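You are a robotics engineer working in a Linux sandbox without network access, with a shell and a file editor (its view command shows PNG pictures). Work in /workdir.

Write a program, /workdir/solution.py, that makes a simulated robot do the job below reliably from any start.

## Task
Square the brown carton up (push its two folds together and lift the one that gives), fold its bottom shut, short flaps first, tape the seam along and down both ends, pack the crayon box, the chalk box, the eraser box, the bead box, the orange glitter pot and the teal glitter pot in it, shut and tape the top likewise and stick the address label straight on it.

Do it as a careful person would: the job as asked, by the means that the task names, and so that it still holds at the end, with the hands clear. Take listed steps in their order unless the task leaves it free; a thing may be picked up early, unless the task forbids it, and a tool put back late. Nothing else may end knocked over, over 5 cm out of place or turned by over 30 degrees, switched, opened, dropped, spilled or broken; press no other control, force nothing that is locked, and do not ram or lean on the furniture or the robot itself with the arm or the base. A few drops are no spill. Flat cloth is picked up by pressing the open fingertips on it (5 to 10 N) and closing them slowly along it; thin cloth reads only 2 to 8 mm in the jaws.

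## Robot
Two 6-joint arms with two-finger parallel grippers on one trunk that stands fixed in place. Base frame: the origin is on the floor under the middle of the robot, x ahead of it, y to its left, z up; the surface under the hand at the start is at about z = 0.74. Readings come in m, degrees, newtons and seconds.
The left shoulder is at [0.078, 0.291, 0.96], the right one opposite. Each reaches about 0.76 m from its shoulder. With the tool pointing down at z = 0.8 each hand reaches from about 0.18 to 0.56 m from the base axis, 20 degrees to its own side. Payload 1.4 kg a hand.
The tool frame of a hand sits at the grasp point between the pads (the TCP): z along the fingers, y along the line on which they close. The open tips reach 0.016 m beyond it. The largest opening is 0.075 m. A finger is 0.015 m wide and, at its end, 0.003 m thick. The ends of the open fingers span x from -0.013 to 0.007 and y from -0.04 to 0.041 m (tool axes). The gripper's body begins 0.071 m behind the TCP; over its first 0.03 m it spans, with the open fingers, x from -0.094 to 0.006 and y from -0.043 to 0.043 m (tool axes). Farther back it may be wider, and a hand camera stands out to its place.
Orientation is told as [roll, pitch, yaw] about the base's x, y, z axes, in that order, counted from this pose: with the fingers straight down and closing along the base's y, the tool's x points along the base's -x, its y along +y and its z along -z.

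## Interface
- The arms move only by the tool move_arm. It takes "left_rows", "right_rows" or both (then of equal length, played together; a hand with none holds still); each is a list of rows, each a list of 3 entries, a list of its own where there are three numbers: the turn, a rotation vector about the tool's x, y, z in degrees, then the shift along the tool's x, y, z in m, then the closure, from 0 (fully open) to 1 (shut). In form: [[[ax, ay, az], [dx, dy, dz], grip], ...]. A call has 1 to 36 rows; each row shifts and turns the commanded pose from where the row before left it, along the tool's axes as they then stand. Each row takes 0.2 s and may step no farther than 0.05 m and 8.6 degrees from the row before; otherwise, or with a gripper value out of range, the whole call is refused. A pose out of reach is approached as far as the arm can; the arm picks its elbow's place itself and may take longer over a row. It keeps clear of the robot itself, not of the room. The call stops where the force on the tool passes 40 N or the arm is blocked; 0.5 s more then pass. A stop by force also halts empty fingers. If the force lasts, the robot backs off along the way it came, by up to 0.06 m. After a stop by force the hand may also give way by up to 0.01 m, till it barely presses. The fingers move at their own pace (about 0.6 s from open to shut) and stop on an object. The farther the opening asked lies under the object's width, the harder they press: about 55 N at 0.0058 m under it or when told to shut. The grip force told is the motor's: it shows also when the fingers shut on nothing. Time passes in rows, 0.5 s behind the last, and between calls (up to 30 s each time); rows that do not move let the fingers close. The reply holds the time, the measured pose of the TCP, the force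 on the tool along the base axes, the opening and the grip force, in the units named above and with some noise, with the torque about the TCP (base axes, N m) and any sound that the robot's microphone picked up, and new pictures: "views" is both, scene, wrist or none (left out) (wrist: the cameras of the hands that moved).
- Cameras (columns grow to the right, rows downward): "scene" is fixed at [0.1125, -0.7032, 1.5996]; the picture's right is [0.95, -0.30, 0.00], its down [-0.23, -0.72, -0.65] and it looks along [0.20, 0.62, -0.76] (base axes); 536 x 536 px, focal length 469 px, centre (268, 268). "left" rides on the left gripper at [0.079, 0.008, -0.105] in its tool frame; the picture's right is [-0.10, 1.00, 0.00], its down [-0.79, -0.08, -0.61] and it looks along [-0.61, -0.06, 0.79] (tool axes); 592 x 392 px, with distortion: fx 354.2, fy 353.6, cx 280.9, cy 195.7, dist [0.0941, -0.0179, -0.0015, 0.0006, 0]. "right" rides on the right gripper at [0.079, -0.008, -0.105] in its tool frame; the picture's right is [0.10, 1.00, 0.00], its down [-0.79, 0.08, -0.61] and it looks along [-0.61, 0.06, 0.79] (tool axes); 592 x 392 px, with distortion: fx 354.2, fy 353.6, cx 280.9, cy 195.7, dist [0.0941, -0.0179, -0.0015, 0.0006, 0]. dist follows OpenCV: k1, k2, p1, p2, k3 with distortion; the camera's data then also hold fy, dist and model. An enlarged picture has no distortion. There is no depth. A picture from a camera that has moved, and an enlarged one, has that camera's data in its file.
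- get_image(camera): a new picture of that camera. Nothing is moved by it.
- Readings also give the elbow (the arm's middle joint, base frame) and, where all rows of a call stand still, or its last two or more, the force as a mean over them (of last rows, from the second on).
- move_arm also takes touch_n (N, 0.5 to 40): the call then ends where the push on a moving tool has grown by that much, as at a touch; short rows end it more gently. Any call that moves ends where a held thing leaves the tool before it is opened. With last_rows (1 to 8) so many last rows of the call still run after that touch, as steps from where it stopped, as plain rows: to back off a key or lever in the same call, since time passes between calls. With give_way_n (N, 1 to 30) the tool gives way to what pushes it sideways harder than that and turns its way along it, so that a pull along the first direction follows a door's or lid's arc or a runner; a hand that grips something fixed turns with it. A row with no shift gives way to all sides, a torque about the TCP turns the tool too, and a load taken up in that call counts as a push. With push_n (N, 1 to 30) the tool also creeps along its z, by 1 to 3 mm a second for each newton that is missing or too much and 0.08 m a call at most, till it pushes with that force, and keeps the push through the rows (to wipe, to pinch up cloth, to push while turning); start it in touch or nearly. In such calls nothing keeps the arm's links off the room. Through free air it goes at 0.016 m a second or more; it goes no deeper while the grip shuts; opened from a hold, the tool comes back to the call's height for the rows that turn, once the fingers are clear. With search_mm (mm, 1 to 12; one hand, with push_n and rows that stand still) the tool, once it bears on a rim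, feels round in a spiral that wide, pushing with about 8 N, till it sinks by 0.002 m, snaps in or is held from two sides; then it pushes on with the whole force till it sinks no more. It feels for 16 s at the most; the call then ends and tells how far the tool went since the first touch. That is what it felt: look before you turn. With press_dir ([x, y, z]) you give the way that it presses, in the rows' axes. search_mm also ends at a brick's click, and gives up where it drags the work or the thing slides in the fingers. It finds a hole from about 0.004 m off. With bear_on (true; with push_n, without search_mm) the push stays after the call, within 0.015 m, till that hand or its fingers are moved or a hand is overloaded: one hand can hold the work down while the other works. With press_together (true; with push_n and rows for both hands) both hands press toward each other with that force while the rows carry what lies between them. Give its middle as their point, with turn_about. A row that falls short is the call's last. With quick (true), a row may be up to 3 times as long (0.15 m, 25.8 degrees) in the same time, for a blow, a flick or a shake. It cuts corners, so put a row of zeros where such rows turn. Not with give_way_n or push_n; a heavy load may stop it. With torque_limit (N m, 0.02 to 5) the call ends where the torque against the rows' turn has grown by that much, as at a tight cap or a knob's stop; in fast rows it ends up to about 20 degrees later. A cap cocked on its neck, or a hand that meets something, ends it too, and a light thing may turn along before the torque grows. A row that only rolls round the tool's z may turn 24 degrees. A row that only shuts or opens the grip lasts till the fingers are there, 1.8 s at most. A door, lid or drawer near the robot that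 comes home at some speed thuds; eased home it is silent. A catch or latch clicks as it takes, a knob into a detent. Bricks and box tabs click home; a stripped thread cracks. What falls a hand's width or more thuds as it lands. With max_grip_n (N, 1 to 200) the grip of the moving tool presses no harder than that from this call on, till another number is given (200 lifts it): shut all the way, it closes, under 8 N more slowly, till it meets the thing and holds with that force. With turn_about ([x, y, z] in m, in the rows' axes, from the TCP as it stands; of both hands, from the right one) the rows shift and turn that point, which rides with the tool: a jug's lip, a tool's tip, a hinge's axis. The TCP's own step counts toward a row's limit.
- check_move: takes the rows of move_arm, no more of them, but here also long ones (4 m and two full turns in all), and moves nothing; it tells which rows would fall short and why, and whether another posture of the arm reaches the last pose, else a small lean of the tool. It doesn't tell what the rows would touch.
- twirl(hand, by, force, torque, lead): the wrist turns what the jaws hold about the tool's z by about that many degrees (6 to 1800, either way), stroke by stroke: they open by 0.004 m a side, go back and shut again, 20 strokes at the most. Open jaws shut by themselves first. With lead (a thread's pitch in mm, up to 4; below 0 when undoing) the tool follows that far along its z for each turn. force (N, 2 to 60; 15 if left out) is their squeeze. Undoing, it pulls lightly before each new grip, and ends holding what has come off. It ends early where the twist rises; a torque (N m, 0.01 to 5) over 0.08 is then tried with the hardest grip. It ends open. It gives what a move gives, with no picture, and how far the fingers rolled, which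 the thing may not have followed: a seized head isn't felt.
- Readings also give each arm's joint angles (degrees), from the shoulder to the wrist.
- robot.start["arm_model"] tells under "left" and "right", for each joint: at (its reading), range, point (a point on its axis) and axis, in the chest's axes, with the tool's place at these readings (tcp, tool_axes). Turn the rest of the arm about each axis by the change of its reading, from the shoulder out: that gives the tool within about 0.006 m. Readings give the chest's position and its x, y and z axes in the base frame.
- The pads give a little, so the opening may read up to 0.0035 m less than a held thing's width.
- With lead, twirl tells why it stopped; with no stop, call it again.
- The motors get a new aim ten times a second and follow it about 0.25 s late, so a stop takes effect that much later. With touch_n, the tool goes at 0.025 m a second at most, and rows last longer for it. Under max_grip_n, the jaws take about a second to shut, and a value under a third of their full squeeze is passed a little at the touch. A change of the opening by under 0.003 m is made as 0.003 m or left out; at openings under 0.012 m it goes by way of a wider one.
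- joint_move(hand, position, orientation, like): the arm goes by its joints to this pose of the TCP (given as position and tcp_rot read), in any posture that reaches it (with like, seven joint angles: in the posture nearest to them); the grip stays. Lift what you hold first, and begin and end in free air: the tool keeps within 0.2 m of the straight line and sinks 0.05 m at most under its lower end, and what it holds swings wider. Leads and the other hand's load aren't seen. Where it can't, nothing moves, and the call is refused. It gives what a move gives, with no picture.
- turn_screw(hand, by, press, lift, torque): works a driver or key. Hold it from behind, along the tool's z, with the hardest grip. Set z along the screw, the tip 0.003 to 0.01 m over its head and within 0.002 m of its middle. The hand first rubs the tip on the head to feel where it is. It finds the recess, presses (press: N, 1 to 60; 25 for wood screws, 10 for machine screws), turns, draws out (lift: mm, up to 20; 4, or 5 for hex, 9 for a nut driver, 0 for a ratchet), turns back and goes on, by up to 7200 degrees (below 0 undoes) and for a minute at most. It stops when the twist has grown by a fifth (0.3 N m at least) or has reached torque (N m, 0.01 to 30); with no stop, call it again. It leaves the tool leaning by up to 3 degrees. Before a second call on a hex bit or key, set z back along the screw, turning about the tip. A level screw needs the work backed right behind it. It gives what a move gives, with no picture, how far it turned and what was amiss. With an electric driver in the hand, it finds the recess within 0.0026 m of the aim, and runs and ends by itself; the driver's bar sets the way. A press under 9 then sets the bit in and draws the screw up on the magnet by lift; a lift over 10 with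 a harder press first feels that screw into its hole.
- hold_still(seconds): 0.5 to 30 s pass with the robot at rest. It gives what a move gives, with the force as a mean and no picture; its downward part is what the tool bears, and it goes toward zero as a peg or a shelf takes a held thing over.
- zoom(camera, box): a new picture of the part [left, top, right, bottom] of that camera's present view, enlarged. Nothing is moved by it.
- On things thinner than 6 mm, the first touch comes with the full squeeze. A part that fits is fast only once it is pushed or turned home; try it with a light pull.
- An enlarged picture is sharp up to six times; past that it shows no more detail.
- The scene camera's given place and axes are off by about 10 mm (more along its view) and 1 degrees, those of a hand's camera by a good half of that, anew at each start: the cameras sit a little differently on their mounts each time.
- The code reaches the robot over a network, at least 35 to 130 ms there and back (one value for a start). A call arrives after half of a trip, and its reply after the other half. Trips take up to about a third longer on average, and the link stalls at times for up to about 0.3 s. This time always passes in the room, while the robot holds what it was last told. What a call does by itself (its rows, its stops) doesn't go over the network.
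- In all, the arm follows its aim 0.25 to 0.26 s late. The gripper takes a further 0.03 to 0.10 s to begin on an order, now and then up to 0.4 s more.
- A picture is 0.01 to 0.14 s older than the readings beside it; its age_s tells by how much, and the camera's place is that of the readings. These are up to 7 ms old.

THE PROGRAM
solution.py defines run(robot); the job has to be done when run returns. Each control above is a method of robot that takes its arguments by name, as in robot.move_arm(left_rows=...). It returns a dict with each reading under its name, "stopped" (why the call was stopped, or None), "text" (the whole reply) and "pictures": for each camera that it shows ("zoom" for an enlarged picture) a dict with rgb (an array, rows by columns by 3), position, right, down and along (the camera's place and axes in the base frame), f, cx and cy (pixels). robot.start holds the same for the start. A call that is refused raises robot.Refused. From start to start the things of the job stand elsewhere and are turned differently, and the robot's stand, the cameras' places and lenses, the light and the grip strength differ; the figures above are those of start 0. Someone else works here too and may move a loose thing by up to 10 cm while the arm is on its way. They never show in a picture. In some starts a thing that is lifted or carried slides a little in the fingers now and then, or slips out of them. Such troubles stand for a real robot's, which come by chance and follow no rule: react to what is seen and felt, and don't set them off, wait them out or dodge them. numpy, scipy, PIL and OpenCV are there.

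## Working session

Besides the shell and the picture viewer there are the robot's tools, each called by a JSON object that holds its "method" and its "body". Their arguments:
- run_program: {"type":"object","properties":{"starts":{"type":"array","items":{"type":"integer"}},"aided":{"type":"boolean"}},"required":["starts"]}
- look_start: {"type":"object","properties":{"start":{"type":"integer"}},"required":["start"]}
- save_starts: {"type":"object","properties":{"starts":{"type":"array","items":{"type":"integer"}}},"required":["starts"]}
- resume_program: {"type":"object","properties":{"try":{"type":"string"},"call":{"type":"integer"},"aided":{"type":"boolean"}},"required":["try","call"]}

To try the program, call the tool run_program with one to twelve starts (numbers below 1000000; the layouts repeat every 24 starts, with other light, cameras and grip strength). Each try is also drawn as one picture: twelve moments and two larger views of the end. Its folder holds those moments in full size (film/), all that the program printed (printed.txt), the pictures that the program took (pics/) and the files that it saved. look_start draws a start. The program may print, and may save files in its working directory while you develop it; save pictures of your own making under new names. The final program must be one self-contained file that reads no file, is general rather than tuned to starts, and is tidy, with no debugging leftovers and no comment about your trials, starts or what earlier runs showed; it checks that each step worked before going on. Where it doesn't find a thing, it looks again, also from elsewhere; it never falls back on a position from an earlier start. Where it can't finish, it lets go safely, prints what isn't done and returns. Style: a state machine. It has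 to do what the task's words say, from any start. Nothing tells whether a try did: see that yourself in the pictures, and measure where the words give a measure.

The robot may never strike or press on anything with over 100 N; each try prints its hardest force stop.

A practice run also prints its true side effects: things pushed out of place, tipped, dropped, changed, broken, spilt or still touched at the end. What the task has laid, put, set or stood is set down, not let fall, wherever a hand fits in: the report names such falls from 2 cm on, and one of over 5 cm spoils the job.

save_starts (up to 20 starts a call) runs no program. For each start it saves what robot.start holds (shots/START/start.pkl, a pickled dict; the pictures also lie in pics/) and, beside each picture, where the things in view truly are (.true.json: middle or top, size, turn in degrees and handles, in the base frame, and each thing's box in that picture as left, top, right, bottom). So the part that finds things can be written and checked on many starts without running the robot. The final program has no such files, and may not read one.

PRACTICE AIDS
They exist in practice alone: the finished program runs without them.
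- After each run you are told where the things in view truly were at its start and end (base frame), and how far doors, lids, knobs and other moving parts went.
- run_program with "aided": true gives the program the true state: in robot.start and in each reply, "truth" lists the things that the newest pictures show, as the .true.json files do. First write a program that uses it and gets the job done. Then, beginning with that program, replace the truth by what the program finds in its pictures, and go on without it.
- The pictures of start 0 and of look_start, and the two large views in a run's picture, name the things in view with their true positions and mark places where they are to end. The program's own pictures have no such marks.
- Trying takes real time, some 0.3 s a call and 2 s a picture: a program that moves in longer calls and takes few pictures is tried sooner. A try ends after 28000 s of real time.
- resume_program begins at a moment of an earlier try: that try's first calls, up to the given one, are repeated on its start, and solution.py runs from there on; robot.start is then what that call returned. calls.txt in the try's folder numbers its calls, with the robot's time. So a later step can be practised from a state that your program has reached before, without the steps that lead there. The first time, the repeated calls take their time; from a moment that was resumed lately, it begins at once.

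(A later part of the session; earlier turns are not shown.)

```bash
cd /workdir && cat src/f_carton.py src/g3_tape.py src/g4_turn.py dev/devlib.py dev/b.sh dev/l.sh
```

```text
# ---------------------------------------------------------------- the opened carton

LONG, SHORT, FLAP, SKIN = .2135, .1535, .075, .0018
NEAR, FAR, RIGHT, LEFT = range(4)
HINGE_HEIGHT = (.0425, .0425, .0465, .0465)
HALF_WIDTH = (SHORT / 2, SHORT / 2, LONG / 2, LONG / 2)
SLIT = .0035


class Carton(namedtuple("Carton", "pose corner upper lower")):
    """The carton about its middle: x along the long walls, z toward the flaps being worked on.

    `corner` is the angle between its walls. `upper` and `lower` hold the angles of the flaps at the
    two ends (0 open, 90 shut), named as they stand for taping: the short ones NEAR and FAR, then
    the long ones RIGHT and LEFT."""

    def hinge(self, side, end=1):
        """A flap's hinge: x points into the carton, z along the open flap."""
        across = SHORT / 2 * vec(cos(self.corner), sin(self.corner), 0)
        place, yaw = [(-LONG / 2 * X, self.corner - 90), (LONG / 2 * X, self.corner + 90),
                      (-across, 90), (across, -90)][side]
        turn = rot(Z, yaw) if end > 0 else rot(Z, yaw) @ rot(X, 180)
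        return self.pose @ Pose(place + end * HINGE_HEIGHT[side] * Z, turn)

    def flap_frame(self, side, end=1, angle=None):
        angle = (self.upper if end > 0 else self.lower)[side] if angle is None else angle
        return self.hinge(side, end) @ Pose(np.zeros(3), rot(Y, angle))

    def flap(self, side, end=1, angle=None):
        half = HALF_WIDTH[side] - SLIT
        return block(self.flap_frame(side, end, angle), (-SKIN, -half, 0), (SKIN, half, FLAP))

    def flaps_up(self, but):
        """The upper flaps that still stand, but for one."""
        return [self.flap(side) for side in range(4) if side != but and self.upper[side] < 80]

    def wall(self, side):
        half = HALF_WIDTH[side]
        return block(self.hinge(side), (-SKIN, -half, -2 * HINGE_HEIGHT[side]), (SKIN, half, 0))

    @property
    def walls(self):
        return [self.wall(side) for side in range(4)]

    @property
    def panels(self):
        return self.walls + [self.flap(side, end) for end in (1, -1) for side in range(4)]

    @property
    def hull(self):
        """The smallest box along its own axes that holds it."""
        points = self.pose.local(np.vstack([corners_of(panel) for panel in self.panels]))
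        return block(self.pose, points.min(0), points.max(0))

    def on_flap(self, side, angle, radius=.055, along=0.0):
        """Where a fingertip is when it bears on the outside of an upper flap."""
        return self.flap_frame(side, 1, angle) @ vec(-.004, along, radius)

    def folded(self, sides, angle):
        return self._replace(upper=tuple(angle if side in sides else was for side, was in enumerate(self.upper)))


OPEN, SHUT = (0.0,) * 4, (90.0,) * 4
CORNERS = vec(*[(x, y, z) for x in (-1, 1) for y in (-1, 1) for z in (-1, 1)])


def corners_of(box):
    return box.pose @ (CORNERS * box.half)


def standing(x, y, yaw, corner=90.0, upper=OPEN, lower=OPEN):
    """The carton standing on its lower flaps, open or shut."""
    height = HINGE_HEIGHT[LEFT] + (FLAP if lower == OPEN else SKIN)
    return Carton(level(x, y, TABLE + height, yaw), corner, upper, lower)


# ---------------------------------------------------------------- the tape gun
#
# The gun's frame: x toward its nose, z up from the plate that it lies on. To tape, the hand must hold the
# handle with its camera toward the nose, which the wrist only manages once the gun has been laid askew.

ROLLER, ROLLER_RADIUS = vec(.143, -.05, .029), .012
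GUN_BALLS = vec((.137, -.051, .014, .014), (.137, -.051, .042, .014), (.105, -.035, .028, .028), (.032, .009, .028, .056),
                (-.06, -.017, .029, .016), (-.1, -.017, .029, .016), (-.142, -.017, .029, .016))
AHEAD, REVERSED = (tip_at(vec(-.055, -.017, .005), rot(Y, -10) @ rot(Z, turn) @ DOWN) for turn in (0, 180))
END = LONG / 2 + SKIN


def gun_room(gun, obstacles):
    return min((distance_to(box, gun @ GUN_BALLS[:, :3]) - GUN_BALLS[:, 3]).min() for box in obstacles)


def gun_rest(body, obstacles, on_table):
    """A free place where the gun can be laid down in one grip and taken up in the other."""
    places = [level(x, y, TABLE, yaw) for x in np.arange(.24, .6, .015) for y in np.arange(-.6, -.1, .015)
              for yaw in (*range(-100, -20, 5), *range(20, 111, 5))]
    places = [place for place in places if on_table(place @ vec((-.03, -.02, 0), (.05, .03, 0), (.06, -.04, 0))).all()]
    rooms = body.easiest("right", [[place @ AHEAD, place @ REVERSED] for place in places], width=.05)
    places = [place for place, room in zip(places, rooms) if room > 8]
    gaps = np.array([gun_room(place, obstacles) for place in places])
    rooms = body.easiest("right", [[(place @ grip).shifted(up * Z) for grip in (AHEAD, REVERSED) for up in (0, .07)]
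                                   for place in places], obstacles, width=.05)
    best = np.argmax(np.minimum(1000 * gaps, 30) + np.minimum(rooms, 20) - 30 * ((gaps < .008) | (rooms < 6)))
    log("  gun rest", places[best].p, round(places[best].yaw), round(1000 * gaps[best]), round(rooms[best]))
    return places[best]


def take_gun(body, gun, grip):
    pose, arm = gun @ grip, body.right
    body.travel("right", pose.shifted(.07 * Z), closure(.05))
    body.move(right=pose.shifted(.025 * Z))
    body.settle("right")
    body.move(right=pose, speed=.05)
    body.settle("right", tries=1)
    body.move(right=[1, 1, 1, 1])
    arm.carry(arm.pose.inverse() @ gun, GUN_BALLS, 4.3, vec(.02, 0, .028))
    body.move(right=pose.shifted(.07 * Z), speed=.08)


def lay_gun(body, gun):
    arm = body.right
    pose = gun @ arm.held.inverse()
    body.travel("right", pose.shifted(.07 * Z))
    body.move(right=pose.shifted(.015 * Z), speed=.1)
    body.settle("right")
    body.move(right=pose, speed=.04)
    arm.carry()
    body.move(right=[pose] + [closure(.05)] * 3 + [pose.shifted(.07 * Z)], speed=.1)


class Taping:
    """The gun's way over a shut carton. In the seam's frame x runs from the far end to the near end and z is
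    the height over the lid; the gun leans into the way that it goes."""

    def __init__(self, body, carton):
        self.body, self.arm = body, body.right
        self.seam = carton.pose @ level(0, 0, HINGE_HEIGHT[LEFT] + SKIN, 180)
        self.trim = np.zeros(3)
        self.arm.presses_at = self.arm.held @ ROLLER

    def pose(self, x, z, lean):
        R = np.column_stack([-sin(lean) * X - cos(lean) * Z, sin(lean) * Z - cos(lean) * X, Y])
        return self.seam @ Pose(vec(x, 0, z) + self.trim - R @ ROLLER, R) @ self.arm.held.inverse()

    @property
    def roller(self):
        return self.seam.local(self.arm.pose @ self.arm.presses_at)

    def roll(self, x, z, lean, push_x=0.0, push_z=0.0):
        """Go to a place, pressing. What the soft arm falls short of it across the push is added next time."""
        push = vec(push_x, 0, push_z)
        self.body.move(right=(self.pose(x, z, lean), self.seam.R @ push), speed=.05)
        short = vec(x, 0, z) - self.roller
        self.trim = np.clip(self.trim + .6 * (short - dot(short, unit(push)) * unit(push)), -.025, .025)
        log("  #%d" % self.body.robot.calls, ints(vec(1000 * x, 1000 * z, lean, push_x, push_z)), ints(1000 * self.roller), "trim", ints(1000 * self.trim))

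    def begin(self):
        """Up the far wall, over its edge and on until the roller holds both flaps."""
        wall = -END - ROLLER_RADIUS
        self.body.approach("right", self.pose(wall - .04, -.045, -15), None, 0)
        self.roll(wall, -.045, -15, 3)
        wall = self.roller[0]
        for z in (-.045, -.03, -.015):
            self.roll(wall, z, -15, 5)
        for z in np.arange(-.006, .02, .004):
            self.roll(wall, z, -10, 4)
            if self.roller[0] > wall + .007:
                break
        self.trim[2] = 0
        self.roll(max(self.roller[0], wall + .015), ROLLER_RADIUS, -5, 1, -3)
        self.trim[0] = 0
        for x in (-.085, -.065, -.04, -.02):
            if x > self.roller[0] or x == -.02:
                self.roll(x, ROLLER_RADIUS, 25 + 250 * x, 0, -6)

    def finish(self):
        """Along the seam, over the near edge and down the wall; then tip the blade into the tape."""
        for x in (.01, .045, .075, END - .01):
            self.roll(x, ROLLER_RADIUS, 25 + 250 * x, 0, -6)
        top = self.roller[2]
        for _ in range(12):
            x, _, z = self.roller
            if z < top - ROLLER_RADIUS - .005:
                break
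            round_edge = np.degrees(np.arccos(np.clip(1 - (top - z - .002) / ROLLER_RADIUS, 0, 1)))
            ahead = min(round_edge + 20, 90)
            self.roll(x + .007 * cos(ahead), z - .007 * sin(ahead), 52, -3 * sin(round_edge), -3 * cos(round_edge))
        wall, self.trim[0] = self.roller[0], 0
        for z in (-.015, -.032, -.048):
            self.roll(wall, min(z, self.roller[2]), 52, -9)
        for lean in (38, 25):
            self.roll(wall, -.048, lean, -7)
        self.body.move(right=[(self.pose(wall + .035, -.04, 25), FREE), self.pose(wall + .04, .05, 25)], speed=.08)

    def hold_down(self, carton):
        """Move the left hand from the seam to the left flap, to hold the carton against the gun."""
        body = self.body
        point = self.seam @ vec(0, -.06, .002)
        ways = stack([self.pose(*key) for key in ((-.02, .012, 20), (.04, .012, 35), (.09, .012, 48), (.12, .01, 52), (.12, -.045, 52))])
        R = body.attitude("left", [point + .03 * Z, point], [TABLE_TOP], [carton.hull], self.arm.angles(ways))
        body.move(left=[FREE, body.left.aimed.shifted(.04 * Z)], speed=.08)
        body.approach("left", tip_at(point + .03 * Z, R), 1, 0)
        body.move(left=[tip_at(point, R), -18 * Z], speed=.06)


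# ---------------------------------------------------------------- turning the carton over

AXLE = vec(-.085, 0, .02)


def axle_height(carton, angle):
    """How high the axle is while the carton, turned end over end by this much, touches the table."""
    corners = carton.pose.local(corners_of(carton.hull)) - AXLE
    return -(corners @ rot(Y, angle).T)[:, 2].min()


def turn_over(body, carton):
    """Two fingertips on the long walls make an axle. Lifted by it the carton swings onto its end, and led
    on with a little weight it rolls over the edge onto its bottom."""
    ground = level(*carton.pose.p[:2], TABLE, carton.pose.yaw)
    inward = ground.R[:, 1]
    angles = np.array([0, 15, 32, 54, 54, 64, 76, 88, 98, 108, 120, 140, 160, 180])
    lifts = np.array([0, 0, 0, .015, .015] + [-.005] * 8 + [-.002])
    heights = np.array([axle_height(carton, angle) for angle in angles])
    rolled = np.cumsum(np.r_[0, heights[1:] * np.radians(np.diff(np.clip(angles, 60, 118)))])
    along = AXLE[0] + rolled + (-2 * AXLE[0] - rolled[-1]) * np.minimum(angles / 54, 1)
    axles = ground @ np.c_[along, 0 * along, heights + lifts]
    sweep = block(ground, (-.3, -SHORT / 2 - SKIN, 0), (.2, SHORT / 2 + SKIN, .3))
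    ways = {}
    for hand in HANDS:
        points = axles + SIDE[hand] * (SHORT / 2 + SKIN + .005) * inward
        keys = [0, 3, 7, 10, 13]
        turning = Slerp(keys, Rotation.from_matrix(
            body.attitudes(hand, points[keys], [TABLE_TOP] + body.surroundings, [sweep])))
        ways[hand] = [tip_at(point, turning(k).as_matrix()) for k, point in enumerate(points)]
        body.approach(hand, ways[hand][0].shifted(.02 * SIDE[hand] * inward), 1, 0)
    left, right = ways["left"], ways["right"]
    body.move(left[0], right[0], speed=.04)
    body.move([-6 * inward] * 2, [6 * inward] * 2); dbg(0)
    for k in range(1, len(angles)):
        body.move(left[k], right[k], speed=.08); dbg(angles[k])
    body.move([FREE, left[-1].shifted(.025 * inward)], [FREE, right[-1].shifted(-.025 * inward)], speed=.06)

# ======== development harness
import base64, pickle, time, traceback, zlib, inspect
np.set_printoptions(precision=3, suppress=True, linewidth=220)
LOG = open('log.txt', 'w')
def log(*a):
    print(*a, file=LOG, flush=True)
RESUME = None
class Spy:
    def __init__(self, robot, calls=0):
        self._r = robot; self.start = robot.start; self.Refused = robot.Refused; self.calls = calls; self.truth = {}; self.clock = robot.start.get('clock', 0); self.job = None; self.verbose = False; self.last = robot.start
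        self.note(robot.start)
    def note(self, r):
        self.clock = r.get('clock', self.clock)
        for t in r.get('truth') or []:
            self.truth[t['name']] = dict(t, call=self.calls)
        if 'left_position' in r: self.last = r
    def __getattr__(self, name):
        f = getattr(self._r, name)
        def call(**k):
            r = f(**k); self.calls += 1; self.note(r)
            extra = [l for l in r['text'].split('\n') if name not in ('zoom', 'get_image') and not l.startswith(('left_', 'right_', 'chest', 'clock', 'left joints allow', 'right joints allow', 'truth', 'stops so far'))]
            if r['stopped'] or extra: log('  #%d t%.0f %s !!' % (self.calls, self.clock, name), r['stopped'] or '', ' ; '.join(extra)[:300])
            return r
        return call
SPY = None
def arms(tag='', hands=HANDS):
    b = SPY.job.body
    log('#%d t%.0f %s' % (SPY.calls, SPY.clock, tag), ' | '.join('%s %s e%s r%s f%s w%.0f F%.0f L%s' % (h[0], ints(1000 * b.arms[h].tip), ints(1000 * (b.arms[h].tip - b.arms[h].aimed @ TIP)), ints(rotvec(b.arms[h].pose.R @ b.arms[h].aimed.R.T)), ints(b.arms[h].felt), 1000*b.arms[h].width, norm(SPY.last[h+'_wrist_force']), ints(10*b.arms[h].lead[1:4])) for h in hands))
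def ints(v):
    return '(' + ','.join('%d' % round(x) for x in v) + ')'
def carton_truth(tag=''):
    s = ''; T = SPY.truth
    for n, t in sorted(T.items(), key=lambda kv: kv[0].split()[::-1]):
        if n.startswith('brown carton') and 'now' in t and t['call'] == SPY.calls:
            w = n.split()[2:]; s += ' %s%s:%.0f' % (dict(back='K', front='F', left='L', right='R')[w[0]], w[1][0], t['now'])
    b = T.get('brown carton inside', {}); c = T.get('brown carton', {})
    log('   #%d %s' % (SPY.calls, tag), s, 'in', ints(1000 * vec(*b['top'])), b.get('yaw'), ('F %s tilt %s' % (ints(1000 * vec(*c['centre'])), c.get('tilt')) if c.get('call') == SPY.calls else ''))
def snap(tag='', at=None, size=.25, cam='scene'):
    c = SPY.job.body.look(cam, at, size) if at is not None else SPY.job.body.look(cam)
    carton_truth(tag); keep(c, tag); return c
def keep(c, tag=''):
    cv2.imwrite('s%04d_%s.jpg' % (SPY.calls, str(tag).replace(' ', '_')), np.clip(c.rgb, 0, 255).astype(np.uint8)[..., ::-1], [1, 92])
def plain(o):
    return o
def checkpoint(state):
    job = SPY.job; r = job.body.robot; job.body.robot = None
    def pack(o):
        if isinstance(o, tuple) and hasattr(o, '_fields'): return ('__nt__', type(o).__name__, [pack(v) for v in o])
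        if isinstance(o, dict): return {k: pack(v) for k, v in o.items()}
        if isinstance(o, list): return [pack(v) for v in o]
        if isinstance(o, tuple): return ('__t__', [pack(v) for v in o])
        if hasattr(o, '__dict__') and type(o).__name__ in globals(): return ('__o__', type(o).__name__, pack(o.__dict__))
        return o
    scene_rgb = job.body.scene.rgb; job.body.scene.rgb = np.zeros(scene_rgb.shape, np.uint8)
    open('ck_%04d_%s.pkl' % (SPY.calls, state), 'wb').write(zlib.compress(pickle.dumps((SPY.calls, state, pack(job), SPY.truth))))
    job.body.robot = r
    log('== %s #%d t%.0f wall %.0f' % (state, SPY.calls, SPY.clock, time.time() - T0))
def unpack_state(o):
    if isinstance(o, dict): return {k: unpack_state(v) for k, v in o.items()}
    if isinstance(o, list): return [unpack_state(v) for v in o]
    if isinstance(o, tuple):
        if o[0] == '__nt__': return globals()[o[1]](*unpack_state(o[2]))
        if o[0] == '__t__': return tuple(unpack_state(o[1]))
        x = object.__new__(globals()[o[1]]); x.__dict__.update(unpack_state(o[2])); return x
    return o
def begin(robot):
    global SPY, T0
    T0 = time.time()
    if RESUME:
        calls, state, packed, truth = pickle.loads(zlib.decompress(base64.b64decode(RESUME)))
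        SPY = Spy(robot, calls); job = unpack_state(packed); job.body.robot = SPY; SPY.truth = {**truth, **SPY.truth}
        job.body.left, job.body.right = job.body.arms['left'], job.body.arms['right']
        for a in job.body.arms.values():
            for k, v in dict(bias=np.zeros(6), force=np.zeros(3), presses_at=TIP, weight=0., weight_at=TIP).items(): a.__dict__.setdefault(k, v)
        if 'things' not in job.body.__dict__: job.body.things = {'card': job.body.obstacles['card']}
        if 'left_position' in robot.start: job.body.read(robot.start)
    else:
        SPY = Spy(robot); job = Job(SPY); state = 'find_carton'
    SPY.job = job
    return job, state
def drive(job, state, until=()):
    while state and state not in until:
        checkpoint(state)
        state = getattr(job, state)()
    return state
def run(robot):
    job, state = begin(robot)
    try:
        experiment(job, job.body, state)
    except Exception:
        log(traceback.format_exc()); print('failed:', traceback.format_exc()[-120:])
    log('end #%d t%.0f wall %.0f' % (SPY.calls, SPY.clock, time.time() - T0))
def now(part):
    return SPY.truth['brown carton ' + part]['now']
def fresh(name):
    t = SPY.truth.get(name); return t is not None and t['call'] == SPY.calls
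def tube_truth(guess, theta=None):
    """Fit the tube's centre frame (x A->C, y to top flaps, z front->back) to the truth of the newest picture."""
    L, S = .2135, .1535
    T = {n[13:]: t for n, t in SPY.truth.items() if n.startswith('brown carton') and t['call'] == SPY.calls and 'centre' in t}
    ths = [t['now'] if n.split()[0] != 'back' else 180 - t['now'] for n, t in T.items() if n.endswith('wall')]
    th = ths[0] if ths else theta
    d = vec(cos(th), 0, sin(th)); n_ = vec(sin(th), 0, -cos(th))
    walls = {'front': (-S / 2 * d, Z, .0465), 'back': (S / 2 * d, -Z, .0465), 'left': (-L / 2 * X, n_, .0425), 'right': (L / 2 * X, -n_, .0425)}
    a, b, flaps = [], [], {}
    for n, t in T.items():
        w = n.split() or ['front', 'wall']; c, inw, h = walls[w[0]]
        if w[1] != 'wall':
            s = 1 if w[1] == 'top' else -1; f = t['now']; flaps[w[0][0].upper().replace('B', 'K') + w[1][0]] = f
            c = c + s * Y * (h + .0375 * cos(f)) + inw * .0375 * sin(f)
        a.append(c); b.append(t['centre'])
    a, b = np.array(a), np.array(b)
    at = lambda x: Pose(guess.p + x[:3], from_rotvec(x[3:]) @ guess.R)
    fit = least_squares(lambda x: np.r_[(at(x) @ a - b).ravel(), 1e-6 * x[3:]], np.zeros(6))
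    P = at(fit.x); log('    tube', ints(1000 * P.p), 'yaw %.0f axis %s th %.0f n%d res %.1f' % (P.yaw, ints(100 * P.R[:, 1]), th, len(a), 1000 * np.abs(fit.fun).max()))
    return P, th, flaps
def true_carton(guess, tag='', size=.25):
    """snapshot + Carton (z toward the bottom flaps) from the truth"""
    snap(tag, guess.pose.p + .03 * Z, size)
    T, th, f = tube_truth(guess.pose @ Pose(np.zeros(3), rot(X, -90)), guess.corner)
    up = tuple(f.get(k + 'b', a) for k, a in zip('LRFK', guess.upper)); lo = tuple(f.get(k + 't', a) for k, a in zip('LRFK', guess.lower))
    return Carton(T @ Pose(np.zeros(3), rot(X, 90)), th, up, lo)
def upright(C): return C._replace(pose=level(*C.pose.p, C.pose.yaw))
def gun_true():
    t=SPY.truth['red tape gun']; log('   gun',t['call'],t['centre'],t['yaw'],t['tilt']); return t
def dbg(t): arms(t); true_carton(SPY.job.C,t)
def peek(body,h,tg,side,tag,half=110,dists=(.16,.2,.26)):
    """wrist zoom on tg from a camera that lies as far as can be toward `side`"""
    c=[body.viewpoint(h,tg,d,R,.3) for R in ATTITUDES for d in dists]; e=body.ease(h,stack(c),body.outlines)
    sc=np.array([unit((P@body.eye(h)).p-tg)@unit(side) for P in c])-5*(e<12)
    body.travel(h,c[sc.argmax()]); body.wait(.5); cam=body.look(h); u,v=cam.project(tg); u=np.clip(u,half,591-half); v=np.clip(v,half,391-half)
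    z=Camera(body.robot.zoom(camera=h,box=[int(u-half),int(v-half),int(u+half),int(v+half)])['pictures']['zoom']); keep(z,tag); return z
#!/bin/bash
# usage: dev/b.sh experiment.py [checkpoint.pkl] ; builds solution.py with the dev harness
cd /workdir; cat src/*.py > tmp/lib.py; cat src/*.py dev/devlib.py "$1" > solution.py
if [ -n "$2" ]; then echo "RESUME = '$(base64 -w0 $2)'" >> solution.py; echo "resume: $2"; fi
python3 -m py_compile solution.py
#!/bin/bash
# show log of newest run and montage of its snapshots: dev/l.sh cols scale [glob...]
cd /workdir; d=$(dev/last.sh); cd $d; echo $d; python3 /workdir/dev/short.py log.txt
c=${1:-3}; s=${2:-0.7}; shift; shift
if [ $# -gt 0 ]; then f=$(for g in "$@"; do ls s*$g*.jpg; done); else f=$(ls s*.jpg); fi
rm -f /workdir/tmp/m.png; [ -n "$f" ] && python3 /workdir/dev/mont.py /workdir/tmp/m.png $c $s $f
```

```bash
cd /workdir && cat dev/t6.py; cat dev/x48.py dev/x49.py; cat shots/14/pics/*scene*.true.json | python3 -c "
import json,sys
d=json.load(sys.stdin)
for t in (d if isinstance(d,list) else d.get('things',d)): print(t)
" | cut -c1-420
```

```text
from off import *
b=fake_body(); W=standing(.475,-.05,-38,upper=SHUT,lower=SHUT)
def pinch(phi,flip,al,roll=0):
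    g=vec(-.045,-np.clip(phi/40,-1,1)*.024,0)
    return tip_at(g,rot(Z,phi)@rot(Y,al)@rot(X,roll)@axes(X,y=flip*Z))
phis=range(-90,91,15)
print('phi     ',ints(phis))
for turn in (0,180):
  L=W.pose@level(0,-.032,.0483+.003,turn)
  for al in (0,10,20,30):
    for flip in (1,-1):
        print('place',turn,al,flip,ints(b.ease('right',stack([L@pinch(p,flip,al) for p in phis]),[TABLE_TOP],width=0,touched=[W.hull])))
for n in range(24):
    T=truth(n)
    if 'address label' not in T: print(n,'-'); continue
    t=T['address label']; L=level(*t['centre'],t['yaw']+90); F=block(L,(-.033,-.06,-.075),(.085,.06,-.001)); s='%2d %s'%(n,ints(vec(100*L.p[0],100*L.p[1],L.yaw)))
    for al in (0,20):
        s+=' '+ints(np.max([b.ease('right',stack([L@pinch(p,flip,al) for p in phis]),[TABLE_TOP],width=.01,touched=[F]) for flip in (1,-1)],0).clip(-9,99))
    print(s)
def experiment(job, body, state):
    global dbg
    def see(tag):
        arms(tag); snap(tag,job.C.pose.p+.05*Z,.22); t=SPY.truth['brown carton inside']
        up=[now(n+' top flap') if fresh('brown carton '+n+' top flap') else a for n,a in zip(('right','left','front','back'),job.C.upper)]
        job.C=standing(*t['top'][:2],t['yaw']+180,upper=tuple(up),lower=SHUT); log('    box',ints(1000*job.C.pose.p),round(job.C.pose.yaw),ints(up),t['call']); return job.C
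    dbg=see
    if state=='teal':
        body.park('left'); C=body.things['carton']=see('start'); lean_far_flap(body,C); C=body.things['carton']=see('leaned')
        job.F=Folding(body,C); job.F.short_flaps(body); checkpoint('shorts'); state='shorts'
    if state=='shorts':
        job.F.left_flap(body); checkpoint('left'); state='left'
        if body.interrupted or job.C.upper[LEFT]<80: return
    if state=='left':
        job.F.right_flap(body); C=see('shut'); checkpoint('shut'); state='shut'
        if C.upper[RIGHT]<80: return
    if state=='shut':
        body.things.pop('gun',None); take_gun(body,job.rest,REVERSED); checkpoint('held'); state='held'
    if state=='held':
        T=Taping(body,job.C); T.begin(); dbg('begun'); T.hold_down(job.C); T.finish(); dbg('cut')
        lay_gun(body,job.rest); body.move(left=[FREE,body.left.aimed.shifted(.04*Z)]); body.park('left','right'); see('taped')
        checkpoint('taped'); state='taped'
def experiment(job, body, state):
    C=job.C; body.things['carton']=C=C._replace(upper=SHUT); body.things['gun']=block(job.rest,(-.155,-.065,0),(.155,.065,.06))
    peek(body,'right',C.pose@vec(.11,0,0),C.pose.R@vec(1,0,.3),'far')
    peek(body,'left',C.pose@vec(-.11,0,0),C.pose.R@vec(-1,0,.3),'near'); body.park('left')
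    L=vec(.54,-.406,.815)
    peek(body,'right',L,vec(-.3,0,1),'top',130); peek(body,'right',L,vec(-1,1,.0),'side',130); peek(body,'right',L,vec(0,-1,.0),'side2',130)
    body.park('right'); snap('label',vec(.58,-.406,.81),.11); log(SPY.truth['address label'],SPY.truth['label feeder'])
    snap('card',vec(.8,-.05,.85),.3)
{'name': 'brown carton', 'centre': [0.458, 0.111, 0.742], 'size': [0.21, 0.091, 0.004], 'yaw': -97.0, 'tilt': 0, 'foot_top_z': [0.74, 0.743]}
{'name': 'crayon box', 'centre': [0.397, 0.357, 0.75], 'size': [0.092, 0.052, 0.02], 'yaw': -139.0, 'tilt': 0, 'foot_top_z': [0.74, 0.76], 'box': [167, 315, 209, 354]}
{'name': 'brown carton inside', 'top': [0.419, 0.116, 0.818], 'size': [0.198, 0.138], 'yaw': -97.0}
{'name': 'chalk box', 'centre': [0.515, 0.395, 0.752], 'size': [0.084, 0.044, 0.024], 'yaw': -133.0, 'tilt': 0, 'foot_top_z': [0.74, 0.764], 'box': [147, 277, 185, 309]}
{'name': 'eraser box', 'centre': [0.652, 0.281, 0.754], 'size': [0.07, 0.045, 0.028], 'yaw': -88.0, 'tilt': 0, 'foot_top_z': [0.74, 0.768], 'box': [184, 223, 215, 248]}
{'name': 'bead box', 'centre': [0.668, 0.488, 0.755], 'size': [0.06, 0.04, 0.03], 'yaw': 157.0, 'tilt': 0, 'foot_top_z': [0.74, 0.77], 'box': [110, 233, 134, 259]}
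{'name': 'orange glitter pot', 'centre': [0.612, 0.379, 0.761], 'size': [0.038, 0.038, 0.042], 'yaw': -89.0, 'tilt': 0, 'foot_top_z': [0.74, 0.782], 'box': [157, 247, 174, 265]}
{'name': 'teal glitter pot', 'centre': [0.458, 0.507, 0.761], 'size': [0.038, 0.038, 0.042], 'yaw': 27.0, 'tilt': 0, 'foot_top_z': [0.74, 0.782], 'box': [115, 314, 134, 332]}
{'name': 'address label', 'centre': [0.58, -0.406, 0.815], 'size': [0.076, 0.114, 0.0], 'yaw': -89.0, 'tilt': 0, 'foot_top_z': [0.814, 0.816], 'box': [438, 175, 482, 219]}
{'name': 'brown carton back bottom flap', 'centre': [0.357, -0.027, 0.751], 'handles': [[0.323, -0.057, 0.751]], 'moves': 'turns', 'axis': [-0.12, -0.99, 0.0], 'pivot': [0.395, -0.032, 0.751], 'now': 0.0, 'shut_open': [90.0, 0.0], 'box': [298, 302, 347, 335]}
{'name': 'brown carton back wall', 'centre': [0.44, -0.037, 0.751], 'moves': 'turns', 'axis': [-0.99, 0.12, 0.0], 'pivot': [0.427, -0.142, 0.749], 'now': 178.0, 'shut_open': [90.0, 0.0], 'box': [292, 263, 372, 306]}
{'name': 'brown carton front bottom flap', 'centre': [0.375, 0.122, 0.742], 'handles': [[0.35, 0.159, 0.742]], 'moves': 'turns', 'axis': [0.12, 0.99, 0.0], 'pivot': [0.413, 0.117, 0.742], 'now': 0.0, 'shut_open': [90.0, 0.0], 'box': [243, 306, 323, 341]}
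{'name': 'brown carton left bottom flap', 'centre': [0.383, 0.151, 0.748], 'handles': [[0.35, 0.131, 0.749]], 'moves': 'turns', 'axis': [-0.12, -0.99, 0.03], 'pivot': [0.421, 0.146, 0.748], 'now': 0.0, 'shut_open': [90.0, 0.0], 'box': [240, 304, 299, 340]}
{'name': 'brown carton left wall', 'centre': [0.462, 0.141, 0.748], 'moves': 'turns', 'axis': [-0.99, 0.12, 0.0], 'pivot': [0.453, 0.067, 0.749], 'now': 2.0, 'shut_open': [90.0, 0.0], 'box': [236, 273, 297, 311]}
{'name': 'brown carton back top flap', 'centre': [0.523, -0.048, 0.751], 'handles': [[0.553, -0.052, 0.751]], 'moves': 'turns', 'axis': [0.12, 0.99, 0.0], 'pivot': [0.485, -0.043, 0.751], 'now': 0.0, 'shut_open': [90.0, 0.0], 'box': [290, 237, 370, 271]}
{'name': 'brown carton front top flap', 'centre': [0.542, 0.101, 0.742], 'handles': [[0.571, 0.097, 0.742]], 'moves': 'turns', 'axis': [-0.12, -0.99, 0.0], 'pivot': [0.504, 0.106, 0.742], 'now': 0.0, 'shut_open': [90.0, 0.0], 'box': [235, 245, 294, 271]}
```

```bash
cd /workdir && dev/last.sh; ls $(dev/last.sh); python3 dev/mont.py tmp/m.png 4 0.6 $(dev/last.sh)/s*.jpg; cat dev/off.py
```

```text
/workdir/runs/081_start14
calls.txt
film
film.png
log.txt
pics
printed.txt
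s0631_far.jpg
s0635_near.jpg
s0640_top.jpg
s0644_side.jpg
s0648_side2.jpg
s0650_label.jpg
s0651_card.jpg
solution.py
import sys,json,glob,pickle; sys.path.insert(0,'/workdir/tmp')
from lib import *
np.set_printoptions(precision=3, suppress=True, linewidth=200)
class FakeRobot:
    def __init__(s,n=12): s.start=pickle.load(open('/workdir/shots/%d/start.pkl'%n,'rb'))
def fake_body():
    b=Body(FakeRobot())
    for h,a in b.arms.items(): a.q=a.aim=a.angles(PARK[h])
    return b
def truth(n):
    T={}
    for f in sorted(glob.glob('/workdir/shots/%d/pics/*.true.json'%n)):
        j=json.load(open(f))
        for t in (j['things'] if isinstance(j,dict) else j): T[t['name']]=t
    return T
def log(*a): print(*a)
def ints(v): return '(' + ','.join('%d' % round(x) for x in v) + ')'
import lib; lib.log=log
def why(b,h,poses,obstacles=(),width=None):
    out=[]
    for P in poses:
        q=b.arms[h].angles(P); m,r=b.arms[h].balls(q[None],width); s='j%s:%.0f'%(ints(q),room_in_joints(q))
        if len(obstacles):
            d=np.array([distance_to(o,m[0])-r for o in obstacles]); k=np.unravel_index(d.argmin(),d.shape); s+=' o%d b%d %.0f'%(k[0],k[1],1000*d.min())
        out.append(s)
    print('   ',' | '.join(out))
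```

View /workdir/tmp/m.png

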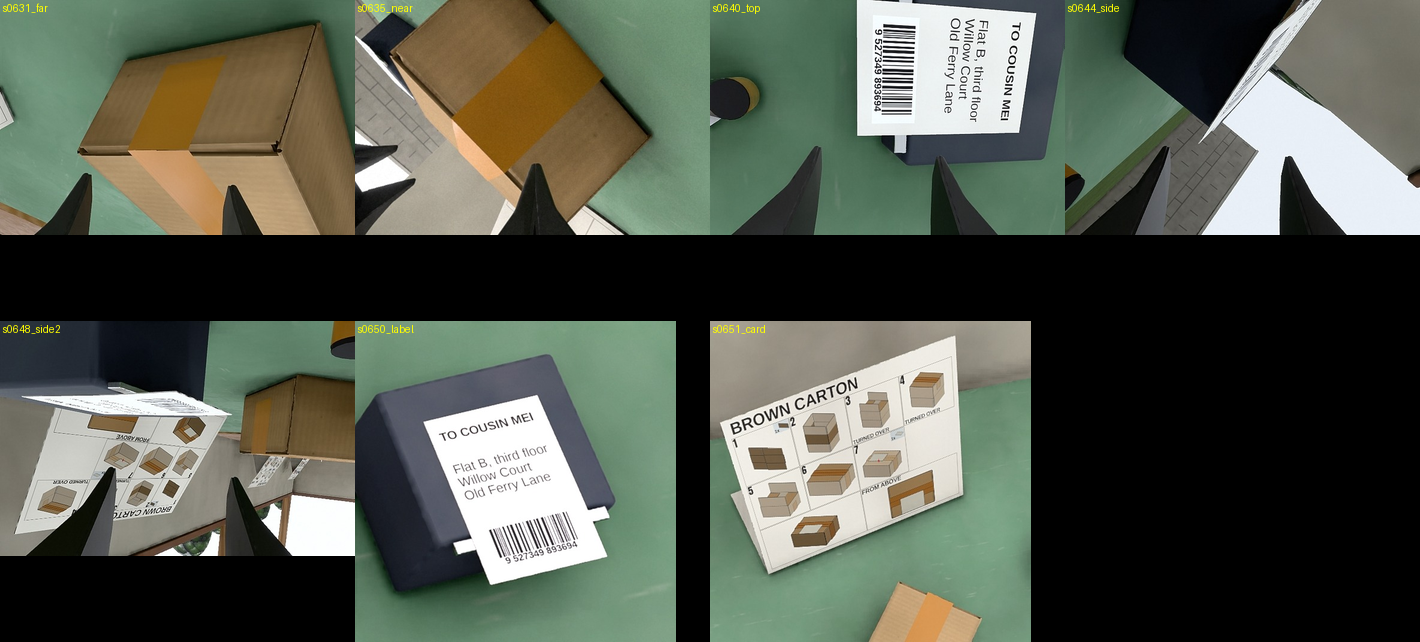

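```bash
cd /workdir && cat src/*.py > tmp/lib.py && cd dev && python3 t6.py | cut -c1-140; cd ..; python3 - <<'E'
import json,glob
for f in glob.glob('shots/14/pics/*.true.json'):
    j=json.load(open(f))
    for t in (j['things'] if isinstance(j,dict) else j):
        if 'label' in t['name'] or 'gun' in t['name'] or 'aim' in t['name'] or 'place' in t['name']: print(f[-20:],t)
E
tail -30 runs/080_start14/printed.txt | cut -c1-400
```

```text
phi      (-90,-75,-60,-45,-30,-15,0,15,30,45,60,75,90)
place 0 0 1 (-149,-128,-100,-66,-84,-51,-28,-11,-28,-39,-43,-40,-31)
place 0 0 -1 (-166,-159,-143,-120,-84,-67,-69,-5,-10,-23,-34,-42,-43)
place 0 10 1 (-139,-117,-89,-60,-78,-25,-23,-25,0,-16,-23,-20,-9)
place 0 10 -1 (-155,-148,-133,-108,-71,-79,-1,-1,-2,2,-13,-22,-23)
place 0 20 1 (-124,-103,-75,-82,-53,-13,-42,-37,-5,11,3,6,17)
place 0 20 -1 (-140,-133,-118,-93,-78,-46,8,8,8,9,10,4,4)
place 0 30 1 (-104,-84,-70,-78,-26,-26,-52,-40,-12,8,19,22,23)
place 0 30 -1 (-120,-114,-99,-76,-80,-22,15,15,15,16,17,20,18)
place 180 0 1 (-16,-6,-6,-84,-59,-88,-126,-159,-185,-200,-199,-188,-168)
place 180 0 -1 (-30,-22,-13,-35,-57,-80,-70,-111,-149,-178,-194,-200,-197)
place 180 10 1 (8,12,-1,-1,-85,-75,-114,-148,-174,-189,-188,-177,-157)
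place 180 10 -1 (-8,9,-20,-24,-28,-81,-59,-100,-138,-167,-183,-190,-186)
place 180 20 1 (20,15,8,7,-50,-74,-99,-132,-158,-173,-172,-161,-142)
place 180 20 -1 (13,-3,-34,-43,-14,-56,-79,-86,-123,-152,-167,-173,-170)
place 180 30 1 (23,20,17,16,-26,-83,-82,-114,-139,-152,-151,-141,-122)
place 180 30 -1 (8,-11,-38,-53,-27,-28,-81,-69,-104,-132,-147,-153,-149)
 0 (41,-49,-13) (-9,-7,-9,-9,-9,-9,-9,-9,-9,-9,-9,-9,-9) (9,8,12,20,-7,-9,-9,20,9,8,11,-2,-9)
 1 (48,-48,4) (-9,-9,-9,-9,-9,-9,-9,-9,-9,-9,-9,-9,-9) (9,13,19,9,-3,8,28,15,8,10,-9,-9,-9)
 2 (28,-35,9) (-9,-9,-9,-9,-6,-9,-9,-9,-9,-9,-9,-7,-9) (-9,-9,-9,-9,-7,-9,-9,-9,-9,-9,7,3,1)
 3 (55,-38,25) (-1,-9,-9,-9,-9,-9,-9,-1,-9,-9,-9,-9,-9) (9,13,19,8,7,21,23,11,7,-9,-9,-9,-9)
 4 (37,-47,19) (-9,-9,-9,-9,-9,-9,-9,-9,-9,-9,-9,-9,-9) (9,5,-9,-9,-9,14,8,9,6,-4,-9,-9,-9)
 5 (47,-36,16) (-7,-9,-9,-9,-9,-9,-9,-9,-9,-9,-9,-9,-9) (9,10,19,6,-9,-7,18,14,7,10,-6,-9,-9)
 6 (38,-38,0) (-9,-8,-9,-9,-9,-9,-9,-9,-9,-9,-5,-9,-9) (9,11,9,6,-9,-9,-9,-9,4,6,16,5,-5)
 7 (46,-42,20) (-9,-9,-9,-9,-9,-9,-9,-9,-9,-9,-9,-9,-9) (9,13,8,-9,-9,14,16,8,9,-9,-9,-9,-9)
 8 (52,-42,-10) (-9,-9,-6,-9,-9,-9,-9,-9,-9,-3,-9,-9,-9) (-9,10,10,18,24,6,2,17,22,11,7,-4,-9)
 9 (34,-39,-18) (-9,-9,-6,-6,-9,-9,-9,-9,-9,-7,-6,-9,-9) (8,13,13,2,-9,-9,-9,-9,-9,-9,-9,3,7)
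10 (41,-51,12) (-9,-9,-9,-9,-9,-9,-9,-9,-9,-9,-9,-9,-9) (9,13,-4,-9,-9,23,12,7,12,-5,-9,-9,-9)
11 (61,-52,29) (5,-4,-9,-9,-2,10,6,-9,-9,-9,-9,-9,-9) (9,19,21,25,37,26,13,-9,-9,-9,-9,-9,-9)
12 (42,-32,0) (-9,-7,-9,-9,-9,-9,-9,-9,-9,-9,-9,-9,-9) (2,13,9,12,14,-9,-9,-3,14,8,9,10,0)
13 (40,-46,25) (-9,-9,-9,-9,-9,-9,-9,-9,-9,-9,-9,-9,-9) (9,2,-9,-9,-9,14,8,9,0,-9,-9,-9,-9)
14 (58,-41,1) (-9,-7,2,-9,-9,-9,-9,-9,2,-6,-9,-9,-9) (-9,9,16,28,22,12,19,32,17,8,-7,-9,-9)
15 (47,-45,-20) (-9,-9,-9,-9,-9,-9,-9,-9,-9,-9,-9,-9,-9) (-3,12,9,13,25,4,-9,4,24,12,7,11,-4)
16 (31,-52,8) (-9,-9,-9,-9,-9,-9,-9,-3,-9,-9,-9,-9,-9) (-9,-9,-9,-9,-9,-9,2,11,4,-5,-9,-9,-9)
17 (52,-38,25) (-6,-9,-9,-9,-9,-9,-9,-3,-9,-9,-9,-9,-9) (9,13,18,2,1,17,21,10,7,-9,-9,-9,-9)
18 (45,-36,-32) (-9,-9,-9,-9,-9,-9,-9,-9,-9,-9,-9,-9,-9) (-9,-9,-3,11,9,15,12,-9,-9,8,15,8,9)
19 (44,-43,-14) (-9,-9,-9,-9,-9,-9,-9,-9,-9,-9,-8,-9,-9) (1,11,9,15,14,-9,-9,-1,16,8,9,4,-6)
20 (55,-35,16) (-9,-2,-9,-9,-9,-9,-9,-9,-4,-9,-9,-9,-9) (9,12,19,21,7,9,24,20,10,8,-9,-9,-9)
21 (44,-42,-4) (-9,-5,-9,-9,-9,-9,-9,-9,-9,-7,-9,-9,-9) (9,9,11,22,-2,-9,-4,22,10,8,12,-1,-9)
22 (48,-51,-23) (-9,-9,-7,-9,-9,-9,-9,-9,-9,-3,-9,-9,-9) (-9,10,9,17,25,7,1,15,23,11,7,-1,-9)
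23 (44,-36,9) (-8,-9,-9,-9,-9,-9,-9,-9,-9,-7,-9,-9,-9) (9,9,13,16,-9,-9,3,16,8,9,6,-4,-9)
/000_scene.true.json {'name': 'address label', 'centre': [0.58, -0.406, 0.815], 'size': [0.076, 0.114, 0.0], 'yaw': -89.0, 'tilt': 0, 'foot_top_z': [0.814, 0.816], 'box': [438, 175, 482, 219]}
/000_right.true.json {'name': 'address label', 'centre': [0.58, -0.406, 0.815], 'size': [0.076, 0.114, 0.0], 'yaw': -89.0, 'tilt': 0, 'foot_top_z': [0.814, 0.816]}
s/000_left.true.json {'name': 'address label', 'centre': [0.58, -0.406, 0.815], 'size': [0.076, 0.114, 0.0], 'yaw': -89.0, 'tilt': 0, 'foot_top_z': [0.814, 0.816]}
```

```bash
cd /workdir && cat > dev/x50.py <<'E'
def lab(tag,at,size=.12):
    snap(tag,at,size); t=SPY.truth['address label']; log('    label',t['call'],{k:v for k,v in t.items() if k not in('name','box','call')})
def pinch(phi,flip,al):
    g=vec(-.044,-np.clip(phi/40,-1,1)*.022,0)
    return tip_at(g,rot(Z,phi)@rot(Y,al)@axes(X,y=flip*Z))
def experiment(job, body, state):
    C=job.C; body.things['carton']=C=C._replace(upper=SHUT); body.things['gun']=block(job.rest,(-.155,-.065,0),(.155,.065,.06))
    body.things['card']=block(BASE,(.75,-.4,.7),(1.2,.2,1.08))
    L=level(.58,-.406,.815,1); body.things['feeder']=block(L,(-.033,-.06,-.075),(.085,.06,-.001))
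    G=pinch(-50,1,20); P=L@G
    body.approach('right',P,closure(.03),.04); arms('before',['right']); lab('before',L.p)
    body.move(right=P,speed=.05); body.settle('right'); arms('at',['right']); lab('at',L.p); keep(body.look('right'),'atw')
    body.move(right=[1,1,1,1]); arms('shut',['right']); lab('shut',L.p); keep(body.look('right'),'shutw')
    checkpoint('pinched')
    for k,(dx,dz) in enumerate([(-.015,.002),(-.05,.01),(-.1,.03),(-.1,.09)]):
        body.move(right=P.shifted(L.R@vec(dx,0,dz)),speed=.04); arms('pull',['right']); lab('pull%d'%k,L@vec(dx,0,dz)); keep(body.look('right'),'pw%d'%k)
    checkpoint('pulled')
E
dev/b.sh dev/x50.py runs/080_start14/ck_0627_taped.pkl
```

```text
resume: runs/080_start14/ck_0627_taped.pkl
```

{"method": "resume_program", "body": {"try": "080_start14", "call": 627, "aided": true}}

```text
start 14: the program ran to its end; ended at 1091 s after 26 calls; force stops 0; side effects: mailing label is still touched; picture: runs/082_start14/film.png
truly, at the start (base frame, m): brown carton middle [0.458, 0.111, 0.742], turned -97.0 degrees; crayon box middle [0.397, 0.357, 0.75], turned -139.0 degrees; brown carton inside top [0.419, 0.116, 0.818], turned -97.0 degrees; chalk box middle [0.515, 0.395, 0.752], turned -133.0 degrees; eraser box middle [0.652, 0.281, 0.754], turned -88.0 degrees; bead box middle [0.668, 0.488, 0.755], turned 157.0 degrees; orange glitter pot middle [0.612, 0.379, 0.761], turned -89.0 degrees; teal glitter pot middle [0.458, 0.507, 0.761], turned 27.0 degrees; address label middle [0.58, -0.406, 0.815], turned -89.0 degrees; brown carton back bottom flap middle [0.357, -0.027, 0.751], turned to 0.0 degrees (shut 90.0, open 0.0); brown carton back wall middle [0.44, -0.037, 0.751],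 turned to 178.0 degrees (shut 90.0, open 0.0); brown carton front bottom flap middle [0.375, 0.122, 0.742], turned to 0.0 degrees (shut 90.0, open 0.0); brown carton left bottom flap middle [0.383, 0.151, 0.748], turned to 0.0 degrees (shut 90.0, open 0.0); brown carton left wall middle [0.462, 0.141, 0.748], turned to 2.0 degrees (shut 90.0, open 0.0); brown carton back top flap middle [0.523, -0.048, 0.751], turned to 0.0 degrees (shut 90.0, open 0.0); brown carton front top flap middle [0.542, 0.101, 0.742], turned to 0.0 degrees (shut 90.0, open 0.0)
truly, at the end (base frame, m): brown carton middle [0.435, -0.108, 0.787], turned 141.0 degrees; address label middle [0.473, -0.402, 0.877], turned -94.0 degrees; red tape gun middle [0.316, -0.5, 0.769], turned 48.0 degrees; label feeder middle [0.606, -0.406, 0.777], turned -89.0 degrees; brown carton front top flap middle [0.459, -0.078, 0.833], turned to 90.2 degrees (shut 90.0, open 0.0); brown carton left top flap middle [0.537, -0.092, 0.829], turned to 90.0 degrees (shut 90.0, open 0.0); brown carton back top flap middle [0.509, -0.019, 0.833], turned to 90.3 degrees (shut 90.0, open 0.0); brown carton right top flap middle [0.431, -0.005, 0.829], turned to 90.0 degrees (shut 90.0, open 0.0); brown carton right wall middle [0.401, 0.019, 0.787], turned to 90.1 degrees (shut 90.0, open 0.0)
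truly, parts that move: brown carton back bottom flap turns from 90 (shut) to 0 (open) degrees: 0 at the start, 0 to 0 on the way, 0 at the end; brown carton back wall turns from 90 (shut) to 0 (open) degrees: 178 at the start, 89.9 to 178 on the way, 89.9 at the end; brown carton front bottom flap turns from 90 (shut) to 0 (open) degrees: 0 at the start, 0 to 0 on the way, 0 at the end; brown carton left bottom flap turns from 90 (shut) to 0 (open) degrees: 0 at the start, 0 to 0 on the way, 0 at the end; brown carton left wall turns from 90 (shut) to 0 (open) degrees: 2 at the start, 2 to 90.1 on the way, 90.1 at the end; brown carton back top flap turns from 90 (shut) to 0 (open) degrees: 0 at the start, 0 to 90.3 on the way, 90.3 at the end; brown carton front top flap turns from 90 (shut) to 0 (open) degrees: 0 at the start, 0 to 90.2 on the way, 90.2 at the end; brown carton left top flap turns from 90 (shut) to 0 (open) degrees: 90 at the start, 90 to 90 on the way, 90 at the end
```

```bash
cd /workdir && dev/l.sh 4 0.6
```

```text
/workdir/runs/082_start14
#631 t1076 before r (511,-356,826) e(0,1,-2) r(-1,1,0) f(3,-1,-2) w30 F4 L(17,-9,9)
   #632 before 
    label 632 {'centre': [0.58, -0.406, 0.815], 'size': [0.076, 0.114, 0.0], 'yaw': -89.0, 'tilt': 0, 'foot_top_z': [0.814, 0.816]}
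#636 t1081 at r (536,-386,816) e(1,-1,1) r(0,0,0) f(-1,0,1) w30 F3 L(-3,8,-17)
   #637 at 
    label 637 {'centre': [0.58, -0.406, 0.815], 'size': [0.076, 0.114, 0.0], 'yaw': -89.0, 'tilt': 0, 'foot_top_z': [0.814, 0.816]}
#639 t1083 shut r (536,-386,822) e(1,-1,8) r(0,-2,0) f(0,-1,0) w0 F3 L(-3,8,-17)
   #640 shut 
    label 640 {'centre': [0.58, -0.406, 0.822], 'size': [0.076, 0.114, 0.0], 'yaw': -89.0, 'tilt': 0, 'foot_top_z': [0.815, 0.829]}
== pinched #641 t1083 wall 15
#642 t1084 pull r (524,-385,822) e(4,0,5) r(0,-2,0) f(-3,1,1) w0 F5 L(-10,9,-17)
   #643 pull0 
    label 643 {'centre': [0.568, -0.407, 0.822], 'size': [0.076, 0.114, 0.0], 'yaw': -89.0, 'tilt': 0, 'foot_top_z': [0.815, 0.829]}
#645 t1086 pull r (485,-387,823) e(-1,-1,-2) r(0,0,0) f(-3,2,3) w0 F5 L(-10,9,-17)
   #646 pull1 
    label 646 {'centre': [0.529, -0.409, 0.822], 'size': [0.076, 0.114, 0.0], 'yaw': -89.0, 'tilt': 0, 'foot_top_z': [0.814, 0.83]}
#648 t1088 pull r (434,-387,842) e(-2,0,-3) r(0,0,0) f(-3,1,2) w0 F6 L(-10,9,-17)
   #649 pull2 
    label 649 {'centre': [0.473, -0.404, 0.816], 'size': [0.076, 0.114, 0.0], 'yaw': -94.0, 'tilt': 34, 'foot_top_z': [0.782, 0.849]}
#651 t1091 pull r (436,-388,907) e(0,-1,2) r(0,-1,0) f(-3,1,0) w0 F4 L(-10,-9,10)
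   #652 pull3 
    label 652 {'centre': [0.475, -0.403, 0.879], 'size': [0.076, 0.114, 0.0], 'yaw': -94.0, 'tilt': 35, 'foot_top_z': [0.845, 0.913]}
== pulled #653 t1091 wall 31
end #653 t1091 wall 31
```

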